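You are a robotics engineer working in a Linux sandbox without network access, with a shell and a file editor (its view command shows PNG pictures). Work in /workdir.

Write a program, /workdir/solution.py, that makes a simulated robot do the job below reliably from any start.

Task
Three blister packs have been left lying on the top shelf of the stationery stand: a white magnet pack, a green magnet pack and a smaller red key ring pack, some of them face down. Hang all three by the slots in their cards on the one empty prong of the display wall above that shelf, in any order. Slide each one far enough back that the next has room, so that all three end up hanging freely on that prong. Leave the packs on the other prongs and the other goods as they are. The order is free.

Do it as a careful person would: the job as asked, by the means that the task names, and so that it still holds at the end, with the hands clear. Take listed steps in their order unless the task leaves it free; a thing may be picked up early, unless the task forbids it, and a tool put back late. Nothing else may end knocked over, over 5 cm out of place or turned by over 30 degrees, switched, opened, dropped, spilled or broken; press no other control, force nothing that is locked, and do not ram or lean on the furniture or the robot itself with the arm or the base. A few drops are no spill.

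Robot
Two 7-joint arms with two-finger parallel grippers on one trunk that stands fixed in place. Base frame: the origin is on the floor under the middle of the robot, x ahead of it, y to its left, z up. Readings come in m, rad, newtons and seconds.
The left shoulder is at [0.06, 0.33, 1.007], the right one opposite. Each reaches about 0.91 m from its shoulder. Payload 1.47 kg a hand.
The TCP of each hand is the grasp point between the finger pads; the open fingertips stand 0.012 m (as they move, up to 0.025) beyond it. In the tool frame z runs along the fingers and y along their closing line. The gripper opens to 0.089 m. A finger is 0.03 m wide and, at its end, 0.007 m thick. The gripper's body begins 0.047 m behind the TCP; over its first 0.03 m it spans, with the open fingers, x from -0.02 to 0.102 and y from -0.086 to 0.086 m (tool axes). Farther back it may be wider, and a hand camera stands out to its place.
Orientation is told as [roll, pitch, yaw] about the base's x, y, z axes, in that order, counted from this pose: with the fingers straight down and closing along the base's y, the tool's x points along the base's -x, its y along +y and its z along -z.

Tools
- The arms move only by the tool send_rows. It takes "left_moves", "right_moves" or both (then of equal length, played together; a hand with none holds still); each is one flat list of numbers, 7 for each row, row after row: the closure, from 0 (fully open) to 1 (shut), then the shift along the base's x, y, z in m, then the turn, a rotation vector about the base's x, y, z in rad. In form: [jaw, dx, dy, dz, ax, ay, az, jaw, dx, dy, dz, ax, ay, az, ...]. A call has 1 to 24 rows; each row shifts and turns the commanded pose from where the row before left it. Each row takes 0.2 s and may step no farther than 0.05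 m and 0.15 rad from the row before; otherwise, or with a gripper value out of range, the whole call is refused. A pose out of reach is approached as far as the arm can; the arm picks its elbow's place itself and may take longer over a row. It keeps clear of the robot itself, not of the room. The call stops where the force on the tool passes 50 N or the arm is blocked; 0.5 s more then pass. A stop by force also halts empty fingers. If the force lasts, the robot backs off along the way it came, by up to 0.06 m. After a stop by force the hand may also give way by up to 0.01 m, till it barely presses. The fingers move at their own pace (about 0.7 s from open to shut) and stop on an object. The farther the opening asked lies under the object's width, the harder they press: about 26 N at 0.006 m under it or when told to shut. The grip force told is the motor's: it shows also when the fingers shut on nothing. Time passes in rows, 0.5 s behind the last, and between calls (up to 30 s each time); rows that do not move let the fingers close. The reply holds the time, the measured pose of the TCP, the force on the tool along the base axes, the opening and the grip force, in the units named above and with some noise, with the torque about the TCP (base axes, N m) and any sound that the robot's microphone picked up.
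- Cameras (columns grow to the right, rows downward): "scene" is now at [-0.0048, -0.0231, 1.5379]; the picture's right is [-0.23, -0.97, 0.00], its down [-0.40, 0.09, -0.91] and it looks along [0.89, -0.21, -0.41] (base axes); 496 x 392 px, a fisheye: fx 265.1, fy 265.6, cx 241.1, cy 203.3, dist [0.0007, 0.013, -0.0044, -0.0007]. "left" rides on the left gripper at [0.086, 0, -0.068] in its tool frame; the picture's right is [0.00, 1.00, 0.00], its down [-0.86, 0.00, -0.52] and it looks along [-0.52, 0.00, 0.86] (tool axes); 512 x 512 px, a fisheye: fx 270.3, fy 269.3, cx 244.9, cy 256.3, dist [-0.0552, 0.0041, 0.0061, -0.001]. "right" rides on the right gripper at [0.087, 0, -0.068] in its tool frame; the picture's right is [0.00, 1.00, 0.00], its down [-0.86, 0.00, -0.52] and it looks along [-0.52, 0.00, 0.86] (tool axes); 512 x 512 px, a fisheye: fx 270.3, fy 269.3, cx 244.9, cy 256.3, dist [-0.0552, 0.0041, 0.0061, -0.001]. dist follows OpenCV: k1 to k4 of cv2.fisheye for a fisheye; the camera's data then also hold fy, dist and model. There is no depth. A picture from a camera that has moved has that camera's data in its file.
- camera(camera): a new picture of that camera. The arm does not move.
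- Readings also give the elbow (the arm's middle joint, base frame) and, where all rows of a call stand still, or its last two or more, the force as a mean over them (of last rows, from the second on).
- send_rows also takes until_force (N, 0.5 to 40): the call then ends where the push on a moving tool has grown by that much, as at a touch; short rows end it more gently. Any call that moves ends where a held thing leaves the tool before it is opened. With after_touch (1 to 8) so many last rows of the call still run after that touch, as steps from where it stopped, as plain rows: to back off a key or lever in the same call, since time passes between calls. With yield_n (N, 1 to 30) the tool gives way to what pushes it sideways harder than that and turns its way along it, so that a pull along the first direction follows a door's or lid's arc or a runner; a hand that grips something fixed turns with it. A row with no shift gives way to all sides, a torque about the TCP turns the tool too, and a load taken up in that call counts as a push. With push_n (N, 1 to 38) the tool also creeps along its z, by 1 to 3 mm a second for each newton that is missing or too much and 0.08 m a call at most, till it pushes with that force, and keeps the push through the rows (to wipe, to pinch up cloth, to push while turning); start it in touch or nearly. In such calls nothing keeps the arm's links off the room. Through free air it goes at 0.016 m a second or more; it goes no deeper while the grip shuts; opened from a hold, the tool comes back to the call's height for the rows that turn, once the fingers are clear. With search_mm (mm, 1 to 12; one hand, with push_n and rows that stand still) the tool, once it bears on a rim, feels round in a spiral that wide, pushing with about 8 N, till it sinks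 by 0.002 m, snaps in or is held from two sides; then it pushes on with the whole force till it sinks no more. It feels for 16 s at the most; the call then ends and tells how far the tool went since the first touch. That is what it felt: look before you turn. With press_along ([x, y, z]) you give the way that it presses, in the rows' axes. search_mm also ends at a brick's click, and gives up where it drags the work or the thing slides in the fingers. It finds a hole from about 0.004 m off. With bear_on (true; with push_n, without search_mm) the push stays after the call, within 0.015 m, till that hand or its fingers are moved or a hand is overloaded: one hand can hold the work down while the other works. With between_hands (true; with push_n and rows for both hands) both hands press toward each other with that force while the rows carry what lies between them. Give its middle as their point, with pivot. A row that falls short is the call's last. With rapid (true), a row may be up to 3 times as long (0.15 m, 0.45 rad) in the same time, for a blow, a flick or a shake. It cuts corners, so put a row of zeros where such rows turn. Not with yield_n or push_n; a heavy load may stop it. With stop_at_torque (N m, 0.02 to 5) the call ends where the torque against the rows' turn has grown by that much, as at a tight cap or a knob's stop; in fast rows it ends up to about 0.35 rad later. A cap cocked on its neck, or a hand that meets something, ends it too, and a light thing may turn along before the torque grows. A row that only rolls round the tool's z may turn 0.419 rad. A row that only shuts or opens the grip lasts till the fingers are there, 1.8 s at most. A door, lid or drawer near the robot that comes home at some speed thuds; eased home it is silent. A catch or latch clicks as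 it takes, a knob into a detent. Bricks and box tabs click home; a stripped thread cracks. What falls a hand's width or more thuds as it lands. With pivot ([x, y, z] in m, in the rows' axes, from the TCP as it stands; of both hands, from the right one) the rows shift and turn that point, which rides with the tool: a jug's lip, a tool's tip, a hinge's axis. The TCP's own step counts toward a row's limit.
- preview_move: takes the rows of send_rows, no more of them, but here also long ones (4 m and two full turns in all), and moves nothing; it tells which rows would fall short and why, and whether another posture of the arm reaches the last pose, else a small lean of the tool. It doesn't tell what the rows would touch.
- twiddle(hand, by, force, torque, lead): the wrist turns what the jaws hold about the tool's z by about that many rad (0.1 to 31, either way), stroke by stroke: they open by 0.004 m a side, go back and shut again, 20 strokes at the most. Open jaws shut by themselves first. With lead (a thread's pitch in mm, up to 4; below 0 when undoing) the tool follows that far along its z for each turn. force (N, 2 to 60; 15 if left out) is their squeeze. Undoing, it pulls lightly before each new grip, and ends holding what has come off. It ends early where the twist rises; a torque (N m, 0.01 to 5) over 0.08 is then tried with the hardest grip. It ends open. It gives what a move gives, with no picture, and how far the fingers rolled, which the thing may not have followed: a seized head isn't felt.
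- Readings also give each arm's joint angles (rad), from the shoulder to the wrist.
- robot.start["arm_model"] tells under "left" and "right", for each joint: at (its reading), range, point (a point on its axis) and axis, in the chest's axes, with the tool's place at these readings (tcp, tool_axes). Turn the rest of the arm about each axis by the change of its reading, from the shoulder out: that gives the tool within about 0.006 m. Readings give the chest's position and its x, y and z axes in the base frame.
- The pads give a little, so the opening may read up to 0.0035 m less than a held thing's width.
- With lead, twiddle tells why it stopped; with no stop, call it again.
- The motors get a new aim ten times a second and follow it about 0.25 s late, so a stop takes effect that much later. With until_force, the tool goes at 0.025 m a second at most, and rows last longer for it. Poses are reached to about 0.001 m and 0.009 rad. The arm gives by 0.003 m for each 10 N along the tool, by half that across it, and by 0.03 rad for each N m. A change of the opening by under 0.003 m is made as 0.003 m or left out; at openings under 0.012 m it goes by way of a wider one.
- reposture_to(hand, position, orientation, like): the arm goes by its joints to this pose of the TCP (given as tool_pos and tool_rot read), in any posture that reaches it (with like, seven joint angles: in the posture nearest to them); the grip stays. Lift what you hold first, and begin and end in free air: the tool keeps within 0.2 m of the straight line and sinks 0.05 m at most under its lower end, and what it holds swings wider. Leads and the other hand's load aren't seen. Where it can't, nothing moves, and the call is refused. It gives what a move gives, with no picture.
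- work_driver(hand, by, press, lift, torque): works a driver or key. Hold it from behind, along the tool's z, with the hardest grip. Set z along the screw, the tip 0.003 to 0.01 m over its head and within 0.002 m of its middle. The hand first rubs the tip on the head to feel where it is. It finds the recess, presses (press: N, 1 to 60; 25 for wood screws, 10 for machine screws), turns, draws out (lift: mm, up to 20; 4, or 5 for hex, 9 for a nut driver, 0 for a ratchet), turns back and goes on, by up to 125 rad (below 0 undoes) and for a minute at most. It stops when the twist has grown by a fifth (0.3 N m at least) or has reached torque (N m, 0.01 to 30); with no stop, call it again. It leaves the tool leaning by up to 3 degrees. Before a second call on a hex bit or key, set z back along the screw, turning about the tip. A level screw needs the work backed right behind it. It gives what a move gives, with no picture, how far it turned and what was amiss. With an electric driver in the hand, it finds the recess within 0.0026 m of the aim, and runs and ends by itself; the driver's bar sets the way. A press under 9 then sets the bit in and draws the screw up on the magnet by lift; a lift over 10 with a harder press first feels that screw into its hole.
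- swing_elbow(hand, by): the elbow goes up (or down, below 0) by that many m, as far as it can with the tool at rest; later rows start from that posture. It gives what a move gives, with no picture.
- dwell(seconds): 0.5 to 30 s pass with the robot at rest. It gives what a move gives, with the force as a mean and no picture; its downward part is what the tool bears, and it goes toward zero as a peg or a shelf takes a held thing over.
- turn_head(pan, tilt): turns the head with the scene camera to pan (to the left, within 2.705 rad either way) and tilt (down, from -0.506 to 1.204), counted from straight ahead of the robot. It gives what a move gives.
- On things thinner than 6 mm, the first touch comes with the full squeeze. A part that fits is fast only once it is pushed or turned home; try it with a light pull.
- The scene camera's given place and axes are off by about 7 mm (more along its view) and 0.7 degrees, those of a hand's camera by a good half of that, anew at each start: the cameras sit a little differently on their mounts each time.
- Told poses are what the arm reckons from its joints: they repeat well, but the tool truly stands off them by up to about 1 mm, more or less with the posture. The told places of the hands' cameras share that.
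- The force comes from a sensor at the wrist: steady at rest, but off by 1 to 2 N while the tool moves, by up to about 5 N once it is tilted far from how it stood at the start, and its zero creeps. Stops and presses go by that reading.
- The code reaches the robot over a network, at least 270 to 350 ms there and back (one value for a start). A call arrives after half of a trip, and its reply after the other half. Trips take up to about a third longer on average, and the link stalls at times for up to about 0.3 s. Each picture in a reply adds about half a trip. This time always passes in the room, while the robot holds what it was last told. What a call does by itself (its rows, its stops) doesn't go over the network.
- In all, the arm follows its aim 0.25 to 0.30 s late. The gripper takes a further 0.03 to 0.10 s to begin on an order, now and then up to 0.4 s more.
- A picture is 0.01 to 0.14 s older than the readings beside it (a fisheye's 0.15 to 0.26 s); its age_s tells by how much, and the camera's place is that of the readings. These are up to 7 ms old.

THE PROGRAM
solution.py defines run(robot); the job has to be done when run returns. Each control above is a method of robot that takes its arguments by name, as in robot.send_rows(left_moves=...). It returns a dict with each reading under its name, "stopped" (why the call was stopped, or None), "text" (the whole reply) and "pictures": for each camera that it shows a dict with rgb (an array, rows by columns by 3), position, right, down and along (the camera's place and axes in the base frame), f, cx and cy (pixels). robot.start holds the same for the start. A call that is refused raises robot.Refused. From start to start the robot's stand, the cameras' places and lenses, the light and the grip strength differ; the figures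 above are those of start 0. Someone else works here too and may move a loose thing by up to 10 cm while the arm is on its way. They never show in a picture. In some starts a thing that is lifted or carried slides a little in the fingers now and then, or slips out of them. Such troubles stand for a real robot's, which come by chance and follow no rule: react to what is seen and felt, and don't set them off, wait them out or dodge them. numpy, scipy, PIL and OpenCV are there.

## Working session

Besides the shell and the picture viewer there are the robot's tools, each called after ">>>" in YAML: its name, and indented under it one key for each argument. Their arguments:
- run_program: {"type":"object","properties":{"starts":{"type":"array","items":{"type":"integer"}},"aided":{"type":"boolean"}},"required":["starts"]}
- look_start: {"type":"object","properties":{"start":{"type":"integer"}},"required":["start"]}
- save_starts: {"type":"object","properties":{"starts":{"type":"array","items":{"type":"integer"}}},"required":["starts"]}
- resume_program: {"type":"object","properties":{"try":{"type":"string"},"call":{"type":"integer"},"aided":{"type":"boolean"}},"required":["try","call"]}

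Start 0 reads:
time: 0.0
left_tool_pos: [0.3041, 0.1012, 1.3099]
left_tool_rot: [0.0, 0.0, 0.0]
left_wrist_force: [0.0, 0.0, 0.0]
left_wrist_torque: [0.0, 0.0, 0.0]
left_width: 0.0888
left_grasp_force: 0.1
left_joint angles: [0.675, -0.129, 0.063, 1.121, 0.009, 2.15, -2.398]
left_elbow: [0.069, 0.3179, 1.304]
right_tool_pos: [0.2826, -0.151, 1.3098]
right_tool_rot: [-0.002, 0.0, -0.002]
right_wrist_force: [0.0, 0.0, 0.0]
right_wrist_torque: [0.0, 0.0, 0.0]
right_width: 0.0888
right_grasp_force: 0.1
right_joint angles: [0.901, -0.291, -0.141, 1.272, -0.051, 2.159, -2.405]
right_elbow: [0.044, -0.3619, 1.3031]
chest position: [0.0, -0.0001, 1.007]
chest axes: [[1.0, -0.0004, 0.0], [0.0004, 1.0, 0.0], [0.0, 0.0, 1.0]]
head pan, tilt: [-0.234, 0.419]
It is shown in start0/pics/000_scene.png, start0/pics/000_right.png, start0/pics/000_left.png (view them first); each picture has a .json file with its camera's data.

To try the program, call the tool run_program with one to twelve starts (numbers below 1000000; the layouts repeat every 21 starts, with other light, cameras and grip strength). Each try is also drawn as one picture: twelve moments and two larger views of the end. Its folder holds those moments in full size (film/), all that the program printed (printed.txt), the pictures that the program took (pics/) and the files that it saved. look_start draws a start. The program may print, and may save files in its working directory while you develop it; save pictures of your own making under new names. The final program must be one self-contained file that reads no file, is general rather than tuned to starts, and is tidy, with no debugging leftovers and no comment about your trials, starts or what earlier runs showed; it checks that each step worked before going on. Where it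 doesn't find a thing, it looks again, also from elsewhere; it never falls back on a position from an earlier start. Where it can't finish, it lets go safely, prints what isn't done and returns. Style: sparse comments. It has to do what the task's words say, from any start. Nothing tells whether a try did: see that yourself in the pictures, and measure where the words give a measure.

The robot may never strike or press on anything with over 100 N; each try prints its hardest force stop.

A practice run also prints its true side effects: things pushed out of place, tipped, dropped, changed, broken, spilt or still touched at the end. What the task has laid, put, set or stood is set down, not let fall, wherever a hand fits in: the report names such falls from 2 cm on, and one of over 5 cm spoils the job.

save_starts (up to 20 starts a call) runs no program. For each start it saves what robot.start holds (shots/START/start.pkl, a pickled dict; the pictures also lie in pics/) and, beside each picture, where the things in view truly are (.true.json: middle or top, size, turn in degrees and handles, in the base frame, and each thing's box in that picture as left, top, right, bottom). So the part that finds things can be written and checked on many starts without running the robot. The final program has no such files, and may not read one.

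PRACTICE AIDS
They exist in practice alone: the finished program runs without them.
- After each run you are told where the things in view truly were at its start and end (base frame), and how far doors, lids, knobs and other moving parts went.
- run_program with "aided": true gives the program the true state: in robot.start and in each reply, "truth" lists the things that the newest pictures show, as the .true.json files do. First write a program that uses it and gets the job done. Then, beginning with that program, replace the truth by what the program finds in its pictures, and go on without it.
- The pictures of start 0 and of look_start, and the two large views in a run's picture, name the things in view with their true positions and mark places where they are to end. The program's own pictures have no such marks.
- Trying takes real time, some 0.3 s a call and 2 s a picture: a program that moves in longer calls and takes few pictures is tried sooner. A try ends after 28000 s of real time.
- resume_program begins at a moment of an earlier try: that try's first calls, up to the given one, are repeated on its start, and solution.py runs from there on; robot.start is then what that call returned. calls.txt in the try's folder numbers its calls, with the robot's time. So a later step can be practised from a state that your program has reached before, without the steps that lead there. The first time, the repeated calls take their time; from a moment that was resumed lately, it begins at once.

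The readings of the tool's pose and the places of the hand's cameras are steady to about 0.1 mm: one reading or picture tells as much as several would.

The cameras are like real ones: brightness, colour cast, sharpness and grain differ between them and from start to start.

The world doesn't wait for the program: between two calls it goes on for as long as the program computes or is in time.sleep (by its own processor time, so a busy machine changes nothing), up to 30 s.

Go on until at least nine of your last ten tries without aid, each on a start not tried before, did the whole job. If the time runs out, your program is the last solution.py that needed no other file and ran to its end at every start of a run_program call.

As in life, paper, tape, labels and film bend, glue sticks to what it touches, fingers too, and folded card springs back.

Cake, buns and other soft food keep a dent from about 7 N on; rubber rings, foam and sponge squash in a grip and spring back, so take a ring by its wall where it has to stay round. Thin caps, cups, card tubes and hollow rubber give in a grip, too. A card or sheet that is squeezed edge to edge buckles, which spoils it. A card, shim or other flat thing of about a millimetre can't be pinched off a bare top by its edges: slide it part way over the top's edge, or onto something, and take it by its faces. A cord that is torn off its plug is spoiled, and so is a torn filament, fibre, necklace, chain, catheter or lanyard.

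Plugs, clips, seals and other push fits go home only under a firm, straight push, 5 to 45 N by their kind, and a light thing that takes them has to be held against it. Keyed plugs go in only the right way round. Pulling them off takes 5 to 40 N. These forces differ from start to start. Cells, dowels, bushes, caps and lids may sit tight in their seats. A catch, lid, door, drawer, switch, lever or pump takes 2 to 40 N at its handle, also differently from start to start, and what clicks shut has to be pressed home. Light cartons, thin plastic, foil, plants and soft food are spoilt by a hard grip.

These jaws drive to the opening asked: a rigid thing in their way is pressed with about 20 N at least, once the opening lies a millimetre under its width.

```bash
cd /workdir; ls -laR . | head -50; cat start0/pics/*.json; nproc; free -g; python3 -c "import cv2, scipy, numpy; print(cv2.__version__, scipy.__version__, numpy.__version__)"
```

```text
.:
total 16
drwxr-xr-x  4 agent agent 4096 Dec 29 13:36 .
drwxr-xr-x 22 root  root  4096 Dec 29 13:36 ..
drwxr-xr-x  2 agent agent 4096 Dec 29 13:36 pics
drwxr-xr-x  3 agent agent 4096 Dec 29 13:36 start0

./pics:
total 8
drwxr-xr-x 2 agent agent 4096 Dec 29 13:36 .
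drwxr-xr-x 4 agent agent 4096 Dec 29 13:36 ..

./start0:
total 12
drwxr-xr-x 3 agent agent 4096 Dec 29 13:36 .
drwxr-xr-x 4 agent agent 4096 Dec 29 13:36 ..
drwxr-xr-x 2 agent agent 4096 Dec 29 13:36 pics

./start0/pics:
total 1036
drwxr-xr-x 2 agent agent   4096 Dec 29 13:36 .
drwxr-xr-x 3 agent agent   4096 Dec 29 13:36 ..
-rw-r--r-- 1 agent agent    270 Jan  1  1970 000_left.json
-rw-r--r-- 1 agent agent 383070 Jan  1  1970 000_left.png
-rw-r--r-- 1 agent agent    273 Jan  1  1970 000_right.json
-rw-r--r-- 1 agent agent 337395 Jan  1  1970 000_right.png
-rw-r--r-- 1 agent agent    276 Jan  1  1970 000_scene.json
-rw-r--r-- 1 agent agent 312563 Jan  1  1970 000_scene.png
{"position": [0.2177, 0.1009, 1.3772], "right": [0.0013, 1.0, 0.001], "down": [0.8569, -0.0016, 0.5154], "along": [0.5154, 0.0002, -0.8569], "f": 270.3, "cx": 244.9, "cy": 256.3, "fy": 269.3, "dist": [-0.0552, 0.0041, 0.0061, -0.001], "model": "fisheye", "age_s": 0.178}{"position": [0.1971, -0.1509, 1.3776], "right": [0.002, 1.0, -0.0007], "down": [0.8565, -0.0014, 0.5161], "along": [0.5161, -0.0017, -0.8565], "f": 270.3, "cx": 244.9, "cy": 256.3, "fy": 269.3, "dist": [-0.0552, 0.0041, 0.0061, -0.001], "model": "fisheye", "age_s": 0.256}{"position": [-0.0048, -0.0231, 1.5379], "right": [-0.2316, -0.9728, 0.0], "down": [-0.3955, 0.0942, -0.9136], "along": [0.8888, -0.2116, -0.4066], "f": 265.1, "cx": 241.1, "cy": 203.3, "fy": 265.6, "dist": [0.0007, 0.013, -0.0044, -0.0007], "model": "fisheye", "age_s": 0.23}2
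               total        used        free      shared  buff/cache   available
Mem:               3           0           3           0           0           3
Swap:              0           0           0
4.12.0 1.16.1 2.3.5
```

View /workdir/start0/pics/000_scene.png

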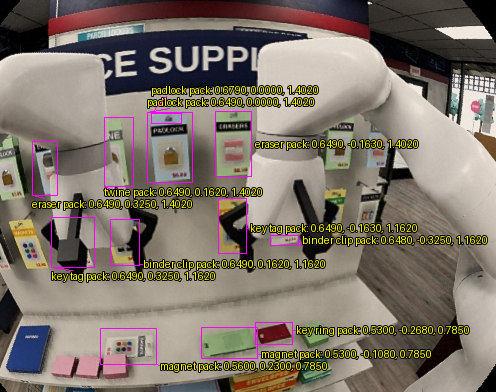

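View /workdir/start0/pics/000_right.png

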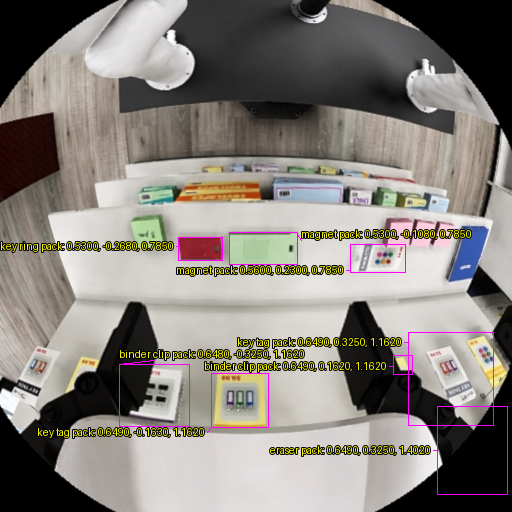

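View /workdir/start0/pics/000_left.png

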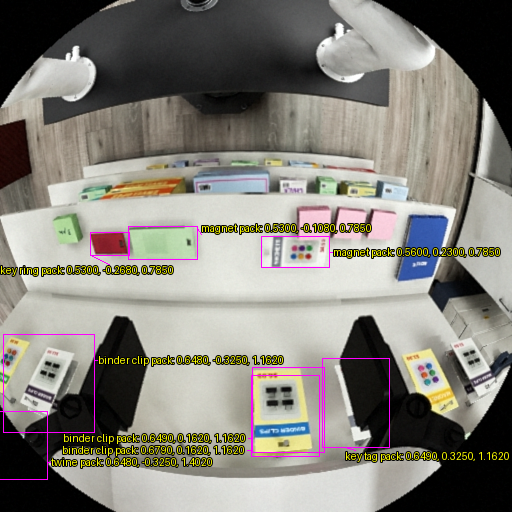

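>>> save_starts:
  starts: [0,1,2,3,4,5,6,7,8,9,10,11,12,13,14,15,16,17,18,19]

```text
shots/0: start.pkl, pics/000_scene.true.json, pics/000_right.true.json, pics/000_left.true.json
shots/1: start.pkl, pics/000_scene.true.json, pics/000_right.true.json, pics/000_left.true.json
shots/2: start.pkl, pics/000_scene.true.json, pics/000_right.true.json, pics/000_left.true.json
shots/3: start.pkl, pics/000_scene.true.json, pics/000_right.true.json, pics/000_left.true.json
shots/4: start.pkl, pics/000_scene.true.json, pics/000_right.true.json, pics/000_left.true.json
shots/5: start.pkl, pics/000_scene.true.json, pics/000_right.true.json, pics/000_left.true.json
shots/6: start.pkl, pics/000_scene.true.json, pics/000_right.true.json, pics/000_left.true.json
shots/7: start.pkl, pics/000_scene.true.json, pics/000_right.true.json, pics/000_left.true.json
shots/8: start.pkl, pics/000_scene.true.json, pics/000_right.true.json, pics/000_left.true.json
shots/9: start.pkl, pics/000_scene.true.json, pics/000_right.true.json, pics/000_left.true.json
shots/10: start.pkl, pics/000_scene.true.json, pics/000_right.true.json, pics/000_left.true.json
shots/11: start.pkl, pics/000_scene.true.json, pics/000_right.true.json, pics/000_left.true.json
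shots/12: start.pkl, pics/000_scene.true.json, pics/000_right.true.json, pics/000_left.true.json
shots/13: start.pkl, pics/000_scene.true.json, pics/000_right.true.json, pics/000_left.true.json
shots/14: start.pkl, pics/000_scene.true.json, pics/000_right.true.json, pics/000_left.true.json
shots/15: start.pkl, pics/000_scene.true.json, pics/000_right.true.json, pics/000_left.true.json
shots/16: start.pkl, pics/000_scene.true.json, pics/000_right.true.json, pics/000_left.true.json
shots/17: start.pkl, pics/000_scene.true.json, pics/000_right.true.json, pics/000_left.true.json
shots/18: start.pkl, pics/000_scene.true.json, pics/000_right.true.json, pics/000_left.true.json
shots/19: start.pkl, pics/000_scene.true.json, pics/000_right.true.json, pics/000_left.true.json
```

>>> look_start:
  start: 1

```text
time: 0.0
left_tool_pos: [0.3004, 0.1105, 1.3096]
left_tool_rot: [0.002, 0.0, -0.004]
left_wrist_force: [0.0, 0.0, 0.0]
left_wrist_torque: [0.0, 0.0, 0.0]
left_width: 0.0887
left_grasp_force: 0.2
left_joint angles: [0.607, -0.161, 0.103, 1.154, 0.019, 2.15, -2.424]
left_elbow: [0.0609, 0.323, 1.305]
right_tool_pos: [0.3031, -0.1045, 1.3101]
right_tool_rot: [0.0, 0.0, -0.002]
right_wrist_force: [0.0, 0.0, 0.0]
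right_wrist_torque: [0.0, 0.0, 0.0]
right_width: 0.0887
right_grasp_force: 0.1
right_joint angles: [0.667, -0.14, 0.065, 1.131, 0.01, 2.15, -2.403]
right_elbow: [0.0662, -0.32, 1.3041]
chest position: [-0.0, 0.0001, 1.0071]
chest axes: [[1.0, -0.0004, 0.0], [0.0004, 1.0, 0.0], [0.0, 0.0, 1.0]]
head pan, tilt: [0.202, 0.953]
pictures: runs/002_start1/pics/000_scene.png, runs/002_start1/pics/000_right.png, runs/002_start1/pics/000_left.png
```

```bash
cd /workdir; ls -R shots/0; for c in scene left right; do cat shots/0/pics/000_$c.true.json; echo; done; python3 -c "
import pickle
d=pickle.load(open('shots/0/start.pkl','rb'))
for k,v in d.items():
    if k=='pictures':
        for c,p in v.items(): print(c,{a:(b if a!='rgb' else b.shape) for a,b in p.items()})
    else: print(k,repr(v))
"
```

```text
shots/0:
pics
start.pkl

shots/0/pics:
000_left.json
000_left.png
000_left.true.json
000_right.json
000_right.png
000_right.true.json
000_scene.json
000_scene.png
000_scene.true.json
{"time_s": 0.0, "things": [{"name": "magnet pack", "centre": [0.56, 0.23, 0.785], "size": [0.09, 0.011, 0.17], "yaw": 180.0, "tilt": 90, "foot_top_z": [0.78, 0.791], "box": [100, 328, 156, 364]}, {"name": "empty shop hook", "top": [0.67, 0.0, 1.24], "size": [0.008, 0.1], "yaw": -90.0}, {"name": "magnet pack", "centre": [0.53, -0.108, 0.785], "size": [0.09, 0.011, 0.17], "yaw": 180.0, "tilt": 90, "foot_top_z": [0.78, 0.791], "box": [201, 327, 257, 358]}, {"name": "key ring pack", "centre": [0.53, -0.268, 0.785], "size": [0.065, 0.011, 0.11], "yaw": 180.0, "tilt": 90, "foot_top_z": [0.78, 0.791], "box": [255, 322, 292, 344]}, {"name": "twine pack", "centre": [0.649, 0.162, 1.402], "size": [0.09, 0.011, 0.17], "yaw": -90.0, "tilt": 0, "foot_top_z": [1.317, 1.487], "box": [104, 117, 133, 186]}, {"name":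 "padlock pack", "centre": [0.649, 0.0, 1.402], "size": [0.09, 0.011, 0.17], "yaw": -90.0, "tilt": 0, "foot_top_z": [1.317, 1.487], "box": [147, 112, 192, 182]}, {"name": "eraser pack", "centre": [0.649, -0.163, 1.402], "size": [0.09, 0.011, 0.17], "yaw": -90.0, "tilt": 0, "foot_top_z": [1.317, 1.487], "box": [215, 111, 251, 176]}, {"name": "binder clip pack", "centre": [0.649, 0.162, 1.162], "size": [0.09, 0.011, 0.17], "yaw": -90.0, "tilt": 0, "foot_top_z": [1.077, 1.247], "box": [110, 219, 139, 265]}, {"name": "padlock pack", "centre": [0.679, 0.0, 1.402], "size": [0.09, 0.011, 0.17], "yaw": -90.0, "tilt": 0, "foot_top_z": [1.317, 1.487], "box": [151, 113, 181, 123]}, {"name": "key tag pack", "centre": [0.649, -0.163, 1.162], "size": [0.09, 0.011, 0.17], "yaw": -90.0, "tilt": 0, "foot_top_z": [1.077, 1.247], "box": [218, 198, 246, 253]}, {"name": "binder clip pack", "centre": [0.679, 0.162, 1.162], "size": [0.09, 0.011, 0.17], "yaw": -90.0, "tilt": 0, "foot_top_z": [1.077, 1.247]}, {"name": "twine pack", "centre": [0.648, -0.325, 1.402], "size": [0.09, 0.011, 0.17], "yaw": -90.0, "tilt": 0, "foot_top_z": [1.317, 1.487]}, {"name": "eraser pack", "centre": [0.649, 0.325, 1.402], "size": [0.09, 0.011, 0.17], "yaw": -90.0, "tilt": 0, "foot_top_z": [1.317, 1.487], "box": [32, 141, 57, 195]}, {"name": "binder clip pack", "centre": [0.648, -0.325, 1.162], "size": [0.09, 0.011, 0.17], "yaw": -90.0, "tilt": 0, "foot_top_z": [1.077, 1.247], "box": [270, 235, 298, 245]}, {"name": "key tag pack", "centre": [0.649, 0.325, 1.162], "size": [0.09, 0.011, 0.17], "yaw": -90.0, "tilt": 0, "foot_top_z": [1.077, 1.247], "box": [51, 217, 94, 267]}]}
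{"time_s": 0.0, "things": [{"name": "magnet pack", "centre": [0.56, 0.23, 0.785], "size": [0.09, 0.011, 0.17], "yaw": 180.0, "tilt": 90, "foot_top_z": [0.78, 0.791], "box": [261, 236, 329, 267]}, {"name": "empty shop hook", "top": [0.67, 0.0, 1.24], "size": [0.008, 0.1], "yaw": -90.0}, {"name": "magnet pack", "centre": [0.53, -0.108, 0.785], "size": [0.09, 0.011, 0.17], "yaw": 180.0, "tilt": 90, "foot_top_z": [0.78, 0.791], "box": [128, 226, 197, 259]}, {"name": "key ring pack", "centre": [0.53, -0.268, 0.785], "size": [0.065, 0.011, 0.11], "yaw": 180.0, "tilt": 90, "foot_top_z": [0.78, 0.791], "box": [90, 232, 129, 255]}, {"name": "twine pack", "centre": [0.649, 0.162, 1.402], "size": [0.09, 0.011, 0.17], "yaw": -90.0, "tilt": 0, "foot_top_z": [1.317, 1.487]}, {"name": "padlock pack", "centre": [0.649, 0.0, 1.402], "size": [0.09, 0.011, 0.17], "yaw": -90.0, "tilt": 0, "foot_top_z": [1.317, 1.487]}, {"name": "eraser pack", "centre": [0.649, -0.163, 1.402], "size": [0.09, 0.011, 0.17], "yaw": -90.0, "tilt": 0, "foot_top_z": [1.317, 1.487]}, {"name": "binder clip pack", "centre": [0.649, 0.162, 1.162], "size": [0.09, 0.011, 0.17], "yaw": -90.0, "tilt": 0, "foot_top_z": [1.077, 1.247], "box": [252, 367, 324, 452]}, {"name": "padlock pack", "centre": [0.679, 0.0, 1.402], "size": [0.09, 0.011, 0.17], "yaw": -90.0, "tilt": 0, "foot_top_z": [1.317, 1.487]}, {"name": "key tag pack", "centre": [0.649, -0.163, 1.162], "size": [0.09, 0.011, 0.17], "yaw": -90.0, "tilt": 0, "foot_top_z": [1.077, 1.247]}, {"name": "binder clip pack", "centre": [0.679, 0.162, 1.162], "size": [0.09, 0.011, 0.17], "yaw": -90.0, "tilt": 0, "foot_top_z": [1.077, 1.247], "box": [251, 375, 319, 456]}, {"name": "twine pack", "centre": [0.648, -0.325, 1.402], "size": [0.09, 0.011, 0.17], "yaw": -90.0, "tilt":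 0, "foot_top_z": [1.317, 1.487], "box": [-16, 411, 47, 479]}, {"name": "eraser pack", "centre": [0.649, 0.325, 1.402], "size": [0.09, 0.011, 0.17], "yaw": -90.0, "tilt": 0, "foot_top_z": [1.317, 1.487]}, {"name": "binder clip pack", "centre": [0.648, -0.325, 1.162], "size": [0.09, 0.011, 0.17], "yaw": -90.0, "tilt": 0, "foot_top_z": [1.077, 1.247], "box": [3, 334, 94, 432]}, {"name": "key tag pack", "centre": [0.649, 0.325, 1.162], "size": [0.09, 0.011, 0.17], "yaw": -90.0, "tilt": 0, "foot_top_z": [1.077, 1.247], "box": [322, 358, 389, 447]}]}
{"time_s": 0.0, "things": [{"name": "magnet pack", "centre": [0.56, 0.23, 0.785], "size": [0.09, 0.011, 0.17], "yaw": 180.0, "tilt": 90, "foot_top_z": [0.78, 0.791], "box": [350, 244, 405, 272]}, {"name": "empty shop hook", "top": [0.67, 0.0, 1.24], "size": [0.008, 0.1], "yaw": -90.0}, {"name": "magnet pack", "centre": [0.53, -0.108, 0.785], "size": [0.09, 0.011, 0.17], "yaw": 180.0, "tilt": 90, "foot_top_z": [0.78, 0.791], "box": [229, 232, 297, 264]}, {"name": "key ring pack", "centre": [0.53, -0.268, 0.785], "size": [0.065, 0.011, 0.11], "yaw": 180.0, "tilt": 90, "foot_top_z": [0.78, 0.791], "box": [178, 237, 222, 260]}, {"name": "twine pack", "centre": [0.649, 0.162, 1.402], "size": [0.09, 0.011, 0.17], "yaw": -90.0, "tilt": 0, "foot_top_z": [1.317, 1.487]}, {"name": "padlock pack", "centre": [0.649, 0.0, 1.402], "size": [0.09, 0.011, 0.17], "yaw": -90.0, "tilt": 0, "foot_top_z": [1.317, 1.487]}, {"name": "eraser pack", "centre": [0.649, -0.163, 1.402], "size": [0.09, 0.011, 0.17], "yaw": -90.0, "tilt": 0, "foot_top_z": [1.317, 1.487]}, {"name": "binder clip pack", "centre": [0.649, 0.162, 1.162], "size": [0.09, 0.011, 0.17], "yaw": -90.0, "tilt": 0, "foot_top_z": [1.077, 1.247], "box": [393, 355, 412, 374]}, {"name": "padlock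 pack", "centre": [0.679, 0.0, 1.402], "size": [0.09, 0.011, 0.17], "yaw": -90.0, "tilt": 0, "foot_top_z": [1.317, 1.487]}, {"name": "key tag pack", "centre": [0.649, -0.163, 1.162], "size": [0.09, 0.011, 0.17], "yaw": -90.0, "tilt": 0, "foot_top_z": [1.077, 1.247], "box": [211, 373, 268, 427]}, {"name": "binder clip pack", "centre": [0.679, 0.162, 1.162], "size": [0.09, 0.011, 0.17], "yaw": -90.0, "tilt": 0, "foot_top_z": [1.077, 1.247]}, {"name": "twine pack", "centre": [0.648, -0.325, 1.402], "size": [0.09, 0.011, 0.17], "yaw": -90.0, "tilt": 0, "foot_top_z": [1.317, 1.487]}, {"name": "eraser pack", "centre": [0.649, 0.325, 1.402], "size": [0.09, 0.011, 0.17], "yaw": -90.0, "tilt": 0, "foot_top_z": [1.317, 1.487], "box": [437, 406, 507, 494]}, {"name": "binder clip pack", "centre": [0.648, -0.325, 1.162], "size": [0.09, 0.011, 0.17], "yaw": -90.0, "tilt": 0, "foot_top_z": [1.077, 1.247], "box": [119, 364, 189, 426]}, {"name": "key tag pack", "centre": [0.649, 0.325, 1.162], "size": [0.09, 0.011, 0.17], "yaw": -90.0, "tilt": 0, "foot_top_z": [1.077, 1.247], "box": [408, 332, 493, 425]}]}
stopped None
text 'time: 0.0\nleft_tool_pos: [0.3041, 0.1012, 1.3099]\nleft_tool_rot: [0.0, 0.0, 0.0]\nleft_wrist_force: [0.0, 0.0, 0.0]\nleft_wrist_torque: [0.0, 0.0, 0.0]\nleft_width: 0.0888\nleft_grasp_force: 0.1\nleft_joint angles: [0.675, -0.129, 0.063, 1.121, 0.009, 2.15, -2.398]\nleft_elbow: [0.069, 0.3179, 1.304]\nright_tool_pos: [0.2826, -0.151, 1.3098]\nright_tool_rot: [-0.002, 0.0, -0.002]\nright_wrist_force: [0.0, 0.0, 0.0]\nright_wrist_torque: [0.0, 0.0, 0.0]\nright_width: 0.0888\nright_grasp_force: 0.1\nright_joint angles: [0.901, -0.291, -0.141, 1.272, -0.051, 2.159, -2.405]\nright_elbow: [0.044, -0.3619, 1.3031]\nchest position: [0.0, -0.0001, 1.007]\nchest axes: [[1.0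, -0.0004, 0.0], [0.0004, 1.0, 0.0], [0.0, 0.0, 1.0]]\nhead pan, tilt: [-0.234, 0.419]'
time 0.0
left_tool_pos [0.3041, 0.1012, 1.3099]
left_tool_rot [0.0, 0.0, 0.0]
left_wrist_force [0.0, 0.0, 0.0]
left_wrist_torque [0.0, 0.0, 0.0]
left_width 0.0888
left_grasp_force 0.1
left_joint angles [0.675, -0.129, 0.063, 1.121, 0.009, 2.15, -2.398]
left_elbow [0.069, 0.3179, 1.304]
right_tool_pos [0.2826, -0.151, 1.3098]
right_tool_rot [-0.002, 0.0, -0.002]
right_wrist_force [0.0, 0.0, 0.0]
right_wrist_torque [0.0, 0.0, 0.0]
right_width 0.0888
right_grasp_force 0.1
right_joint angles [0.901, -0.291, -0.141, 1.272, -0.051, 2.159, -2.405]
right_elbow [0.044, -0.3619, 1.3031]
chest position [0.0, -0.0001, 1.007]
chest axes [[1.0, -0.0004, 0.0], [0.0004, 1.0, 0.0], [0.0, 0.0, 1.0]]
head pan, tilt [-0.234, 0.419]
scene {'position': array([-0.0048, -0.0231,  1.5379]), 'right': array([-0.2316, -0.9728,  0.    ]), 'down': array([-0.3955,  0.0942, -0.9136]), 'along': array([ 0.8888, -0.2116, -0.4066]), 'f': 265.1, 'cx': 241.1, 'cy': 203.3, 'fy': 265.6, 'dist': array([ 0.0007,  0.013 , -0.0044, -0.0007]), 'model': 'fisheye', 'age_s': 0.23, 'rgb': (392, 496, 3)}
right {'position': array([ 0.1971, -0.1509,  1.3776]), 'right': array([ 2.e-03,  1.e+00, -7.e-04]), 'down': array([ 0.8565, -0.0014,  0.5161]), 'along': array([ 0.5161, -0.0017, -0.8565]), 'f': 270.3, 'cx': 244.9, 'cy': 256.3, 'fy': 269.3, 'dist': array([-0.0552,  0.0041,  0.0061, -0.001 ]), 'model': 'fisheye', 'age_s': 0.256, 'rgb': (512, 512, 3)}
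left {'position': array([0.2177, 0.1009, 1.3772]), 'right': array([0.0013, 1.    , 0.001 ]), 'down': array([ 0.8569, -0.0016,  0.5154]), 'along': array([ 5.154e-01,  2.000e-04, -8.569e-01]), 'f': 270.3, 'cx': 244.9, 'cy': 256.3, 'fy': 269.3, 'dist': array([-0.0552,  0.0041,  0.0061, -0.001 ]), 'model': 'fisheye', 'age_s': 0.178, 'rgb': (512, 512, 3)}
arm_model {'left': {'at': [0.67597, -0.12881, 0.06318, 1.1198, 0.0096, 2.15094, -2.39791], 'range': [[-3.05433, 3.05433], [-2.02458, 2.05949], [-3.05433, 3.05433], [-0.05236, 3.15905], [-3.05433, 3.05433], [-1.65806, 3.10669], [-3.05433, 3.05433]], 'point': [[0.06, 0.33, 0.0], [0.06, 0.33, 0.0], [0.0307, 0.3535, 0.2906], [0.0691, 0.3184, 0.2973], [0.2483, 0.1525, 0.5497], [0.2483, 0.1525, 0.5497], [0.3042, 0.1011, 0.4526]], 'axis': [[0.0, 0.0, -1.0], [0.6257, 0.7801, 0.0], [0.1001, -0.0803, -0.9917], [0.6733, 0.7394, 0.0081], [-0.6157, 0.5667, -0.5475], [0.6771, 0.7359, 0.0001], [0.0004, -0.0006, 1.0]], 'slides': [False, False, False, False, False, False, False], 'tcp': [0.3041, 0.1012, 0.3028], 'tool_axes': [[-1.0, 0.0002, 0.0004], [0.0002, 1.0, 0.0006], [-0.0004, 0.0006, -1.0]]}, 'right': {'at': [0.89989, -0.29164, -0.1419, 1.27252, -0.05009, 2.15845, -2.40454], 'range': [[-3.05433, 3.05433], [-2.02458, 2.05949], [-3.05433, 3.05433], [-0.05236, 3.15905], [-3.05433, 3.05433], [-1.65806, 3.10669], [-3.05433, 3.05433]], 'point': [[0.06, -0.33, 0.0], [0.06, -0.33, 0.0], [0.0076, -0.396, 0.2806], [0.0444, -0.3616, 0.2956], [0.2264, -0.2015, 0.5496], [0.2264, -0.2015, 0.5496], [0.2828, -0.1507, 0.4525]], 'axis': [[0.0, 0.0, 1.0], [-0.7832, 0.6217, 0.0], [-0.1788, -0.2252, 0.9578], [-0.6912, 0.7216, 0.0407], [0.6168, 0.5596, 0.5536], [-0.6714, 0.7411, -0.001], [-0.0001, -0.0015, -1.0]], 'slides': [False, False, False, False, False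, False, False], 'tcp': [0.2827, -0.1509, 0.3027], 'tool_axes': [[-1.0, 0.0009, 0.0001], [0.0009, 1.0, -0.0015], [-0.0001, -0.0015, -1.0]]}}
```

>>> save_starts:
  starts: [20,21,22,23,24,25,26,27,28,29,30,31,32,33,34,35,36,37,38,39]

```text
shots/20: start.pkl, pics/000_scene.true.json, pics/000_right.true.json, pics/000_left.true.json
shots/21: start.pkl, pics/000_scene.true.json, pics/000_right.true.json, pics/000_left.true.json
shots/22: start.pkl, pics/000_scene.true.json, pics/000_right.true.json, pics/000_left.true.json
shots/23: start.pkl, pics/000_scene.true.json, pics/000_right.true.json, pics/000_left.true.json
shots/24: start.pkl, pics/000_scene.true.json, pics/000_right.true.json, pics/000_left.true.json
shots/25: start.pkl, pics/000_scene.true.json, pics/000_right.true.json, pics/000_left.true.json
shots/26: start.pkl, pics/000_scene.true.json, pics/000_right.true.json, pics/000_left.true.json
shots/27: start.pkl, pics/000_scene.true.json, pics/000_right.true.json, pics/000_left.true.json
shots/28: start.pkl, pics/000_scene.true.json, pics/000_right.true.json, pics/000_left.true.json
shots/29: start.pkl, pics/000_scene.true.json, pics/000_right.true.json, pics/000_left.true.json
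shots/30: start.pkl, pics/000_scene.true.json, pics/000_right.true.json, pics/000_left.true.json
shots/31: start.pkl, pics/000_scene.true.json, pics/000_right.true.json, pics/000_left.true.json
shots/32: start.pkl, pics/000_scene.true.json, pics/000_right.true.json, pics/000_left.true.json
shots/33: start.pkl, pics/000_scene.true.json, pics/000_right.true.json, pics/000_left.true.json
shots/34: start.pkl, pics/000_scene.true.json, pics/000_right.true.json, pics/000_left.true.json
shots/35: start.pkl, pics/000_scene.true.json, pics/000_right.true.json, pics/000_left.true.json
shots/36: start.pkl, pics/000_scene.true.json, pics/000_right.true.json, pics/000_left.true.json
shots/37: start.pkl, pics/000_scene.true.json, pics/000_right.true.json, pics/000_left.true.json
shots/38: start.pkl, pics/000_scene.true.json, pics/000_right.true.json, pics/000_left.true.json
shots/39: start.pkl, pics/000_scene.true.json, pics/000_right.true.json, pics/000_left.true.json
```

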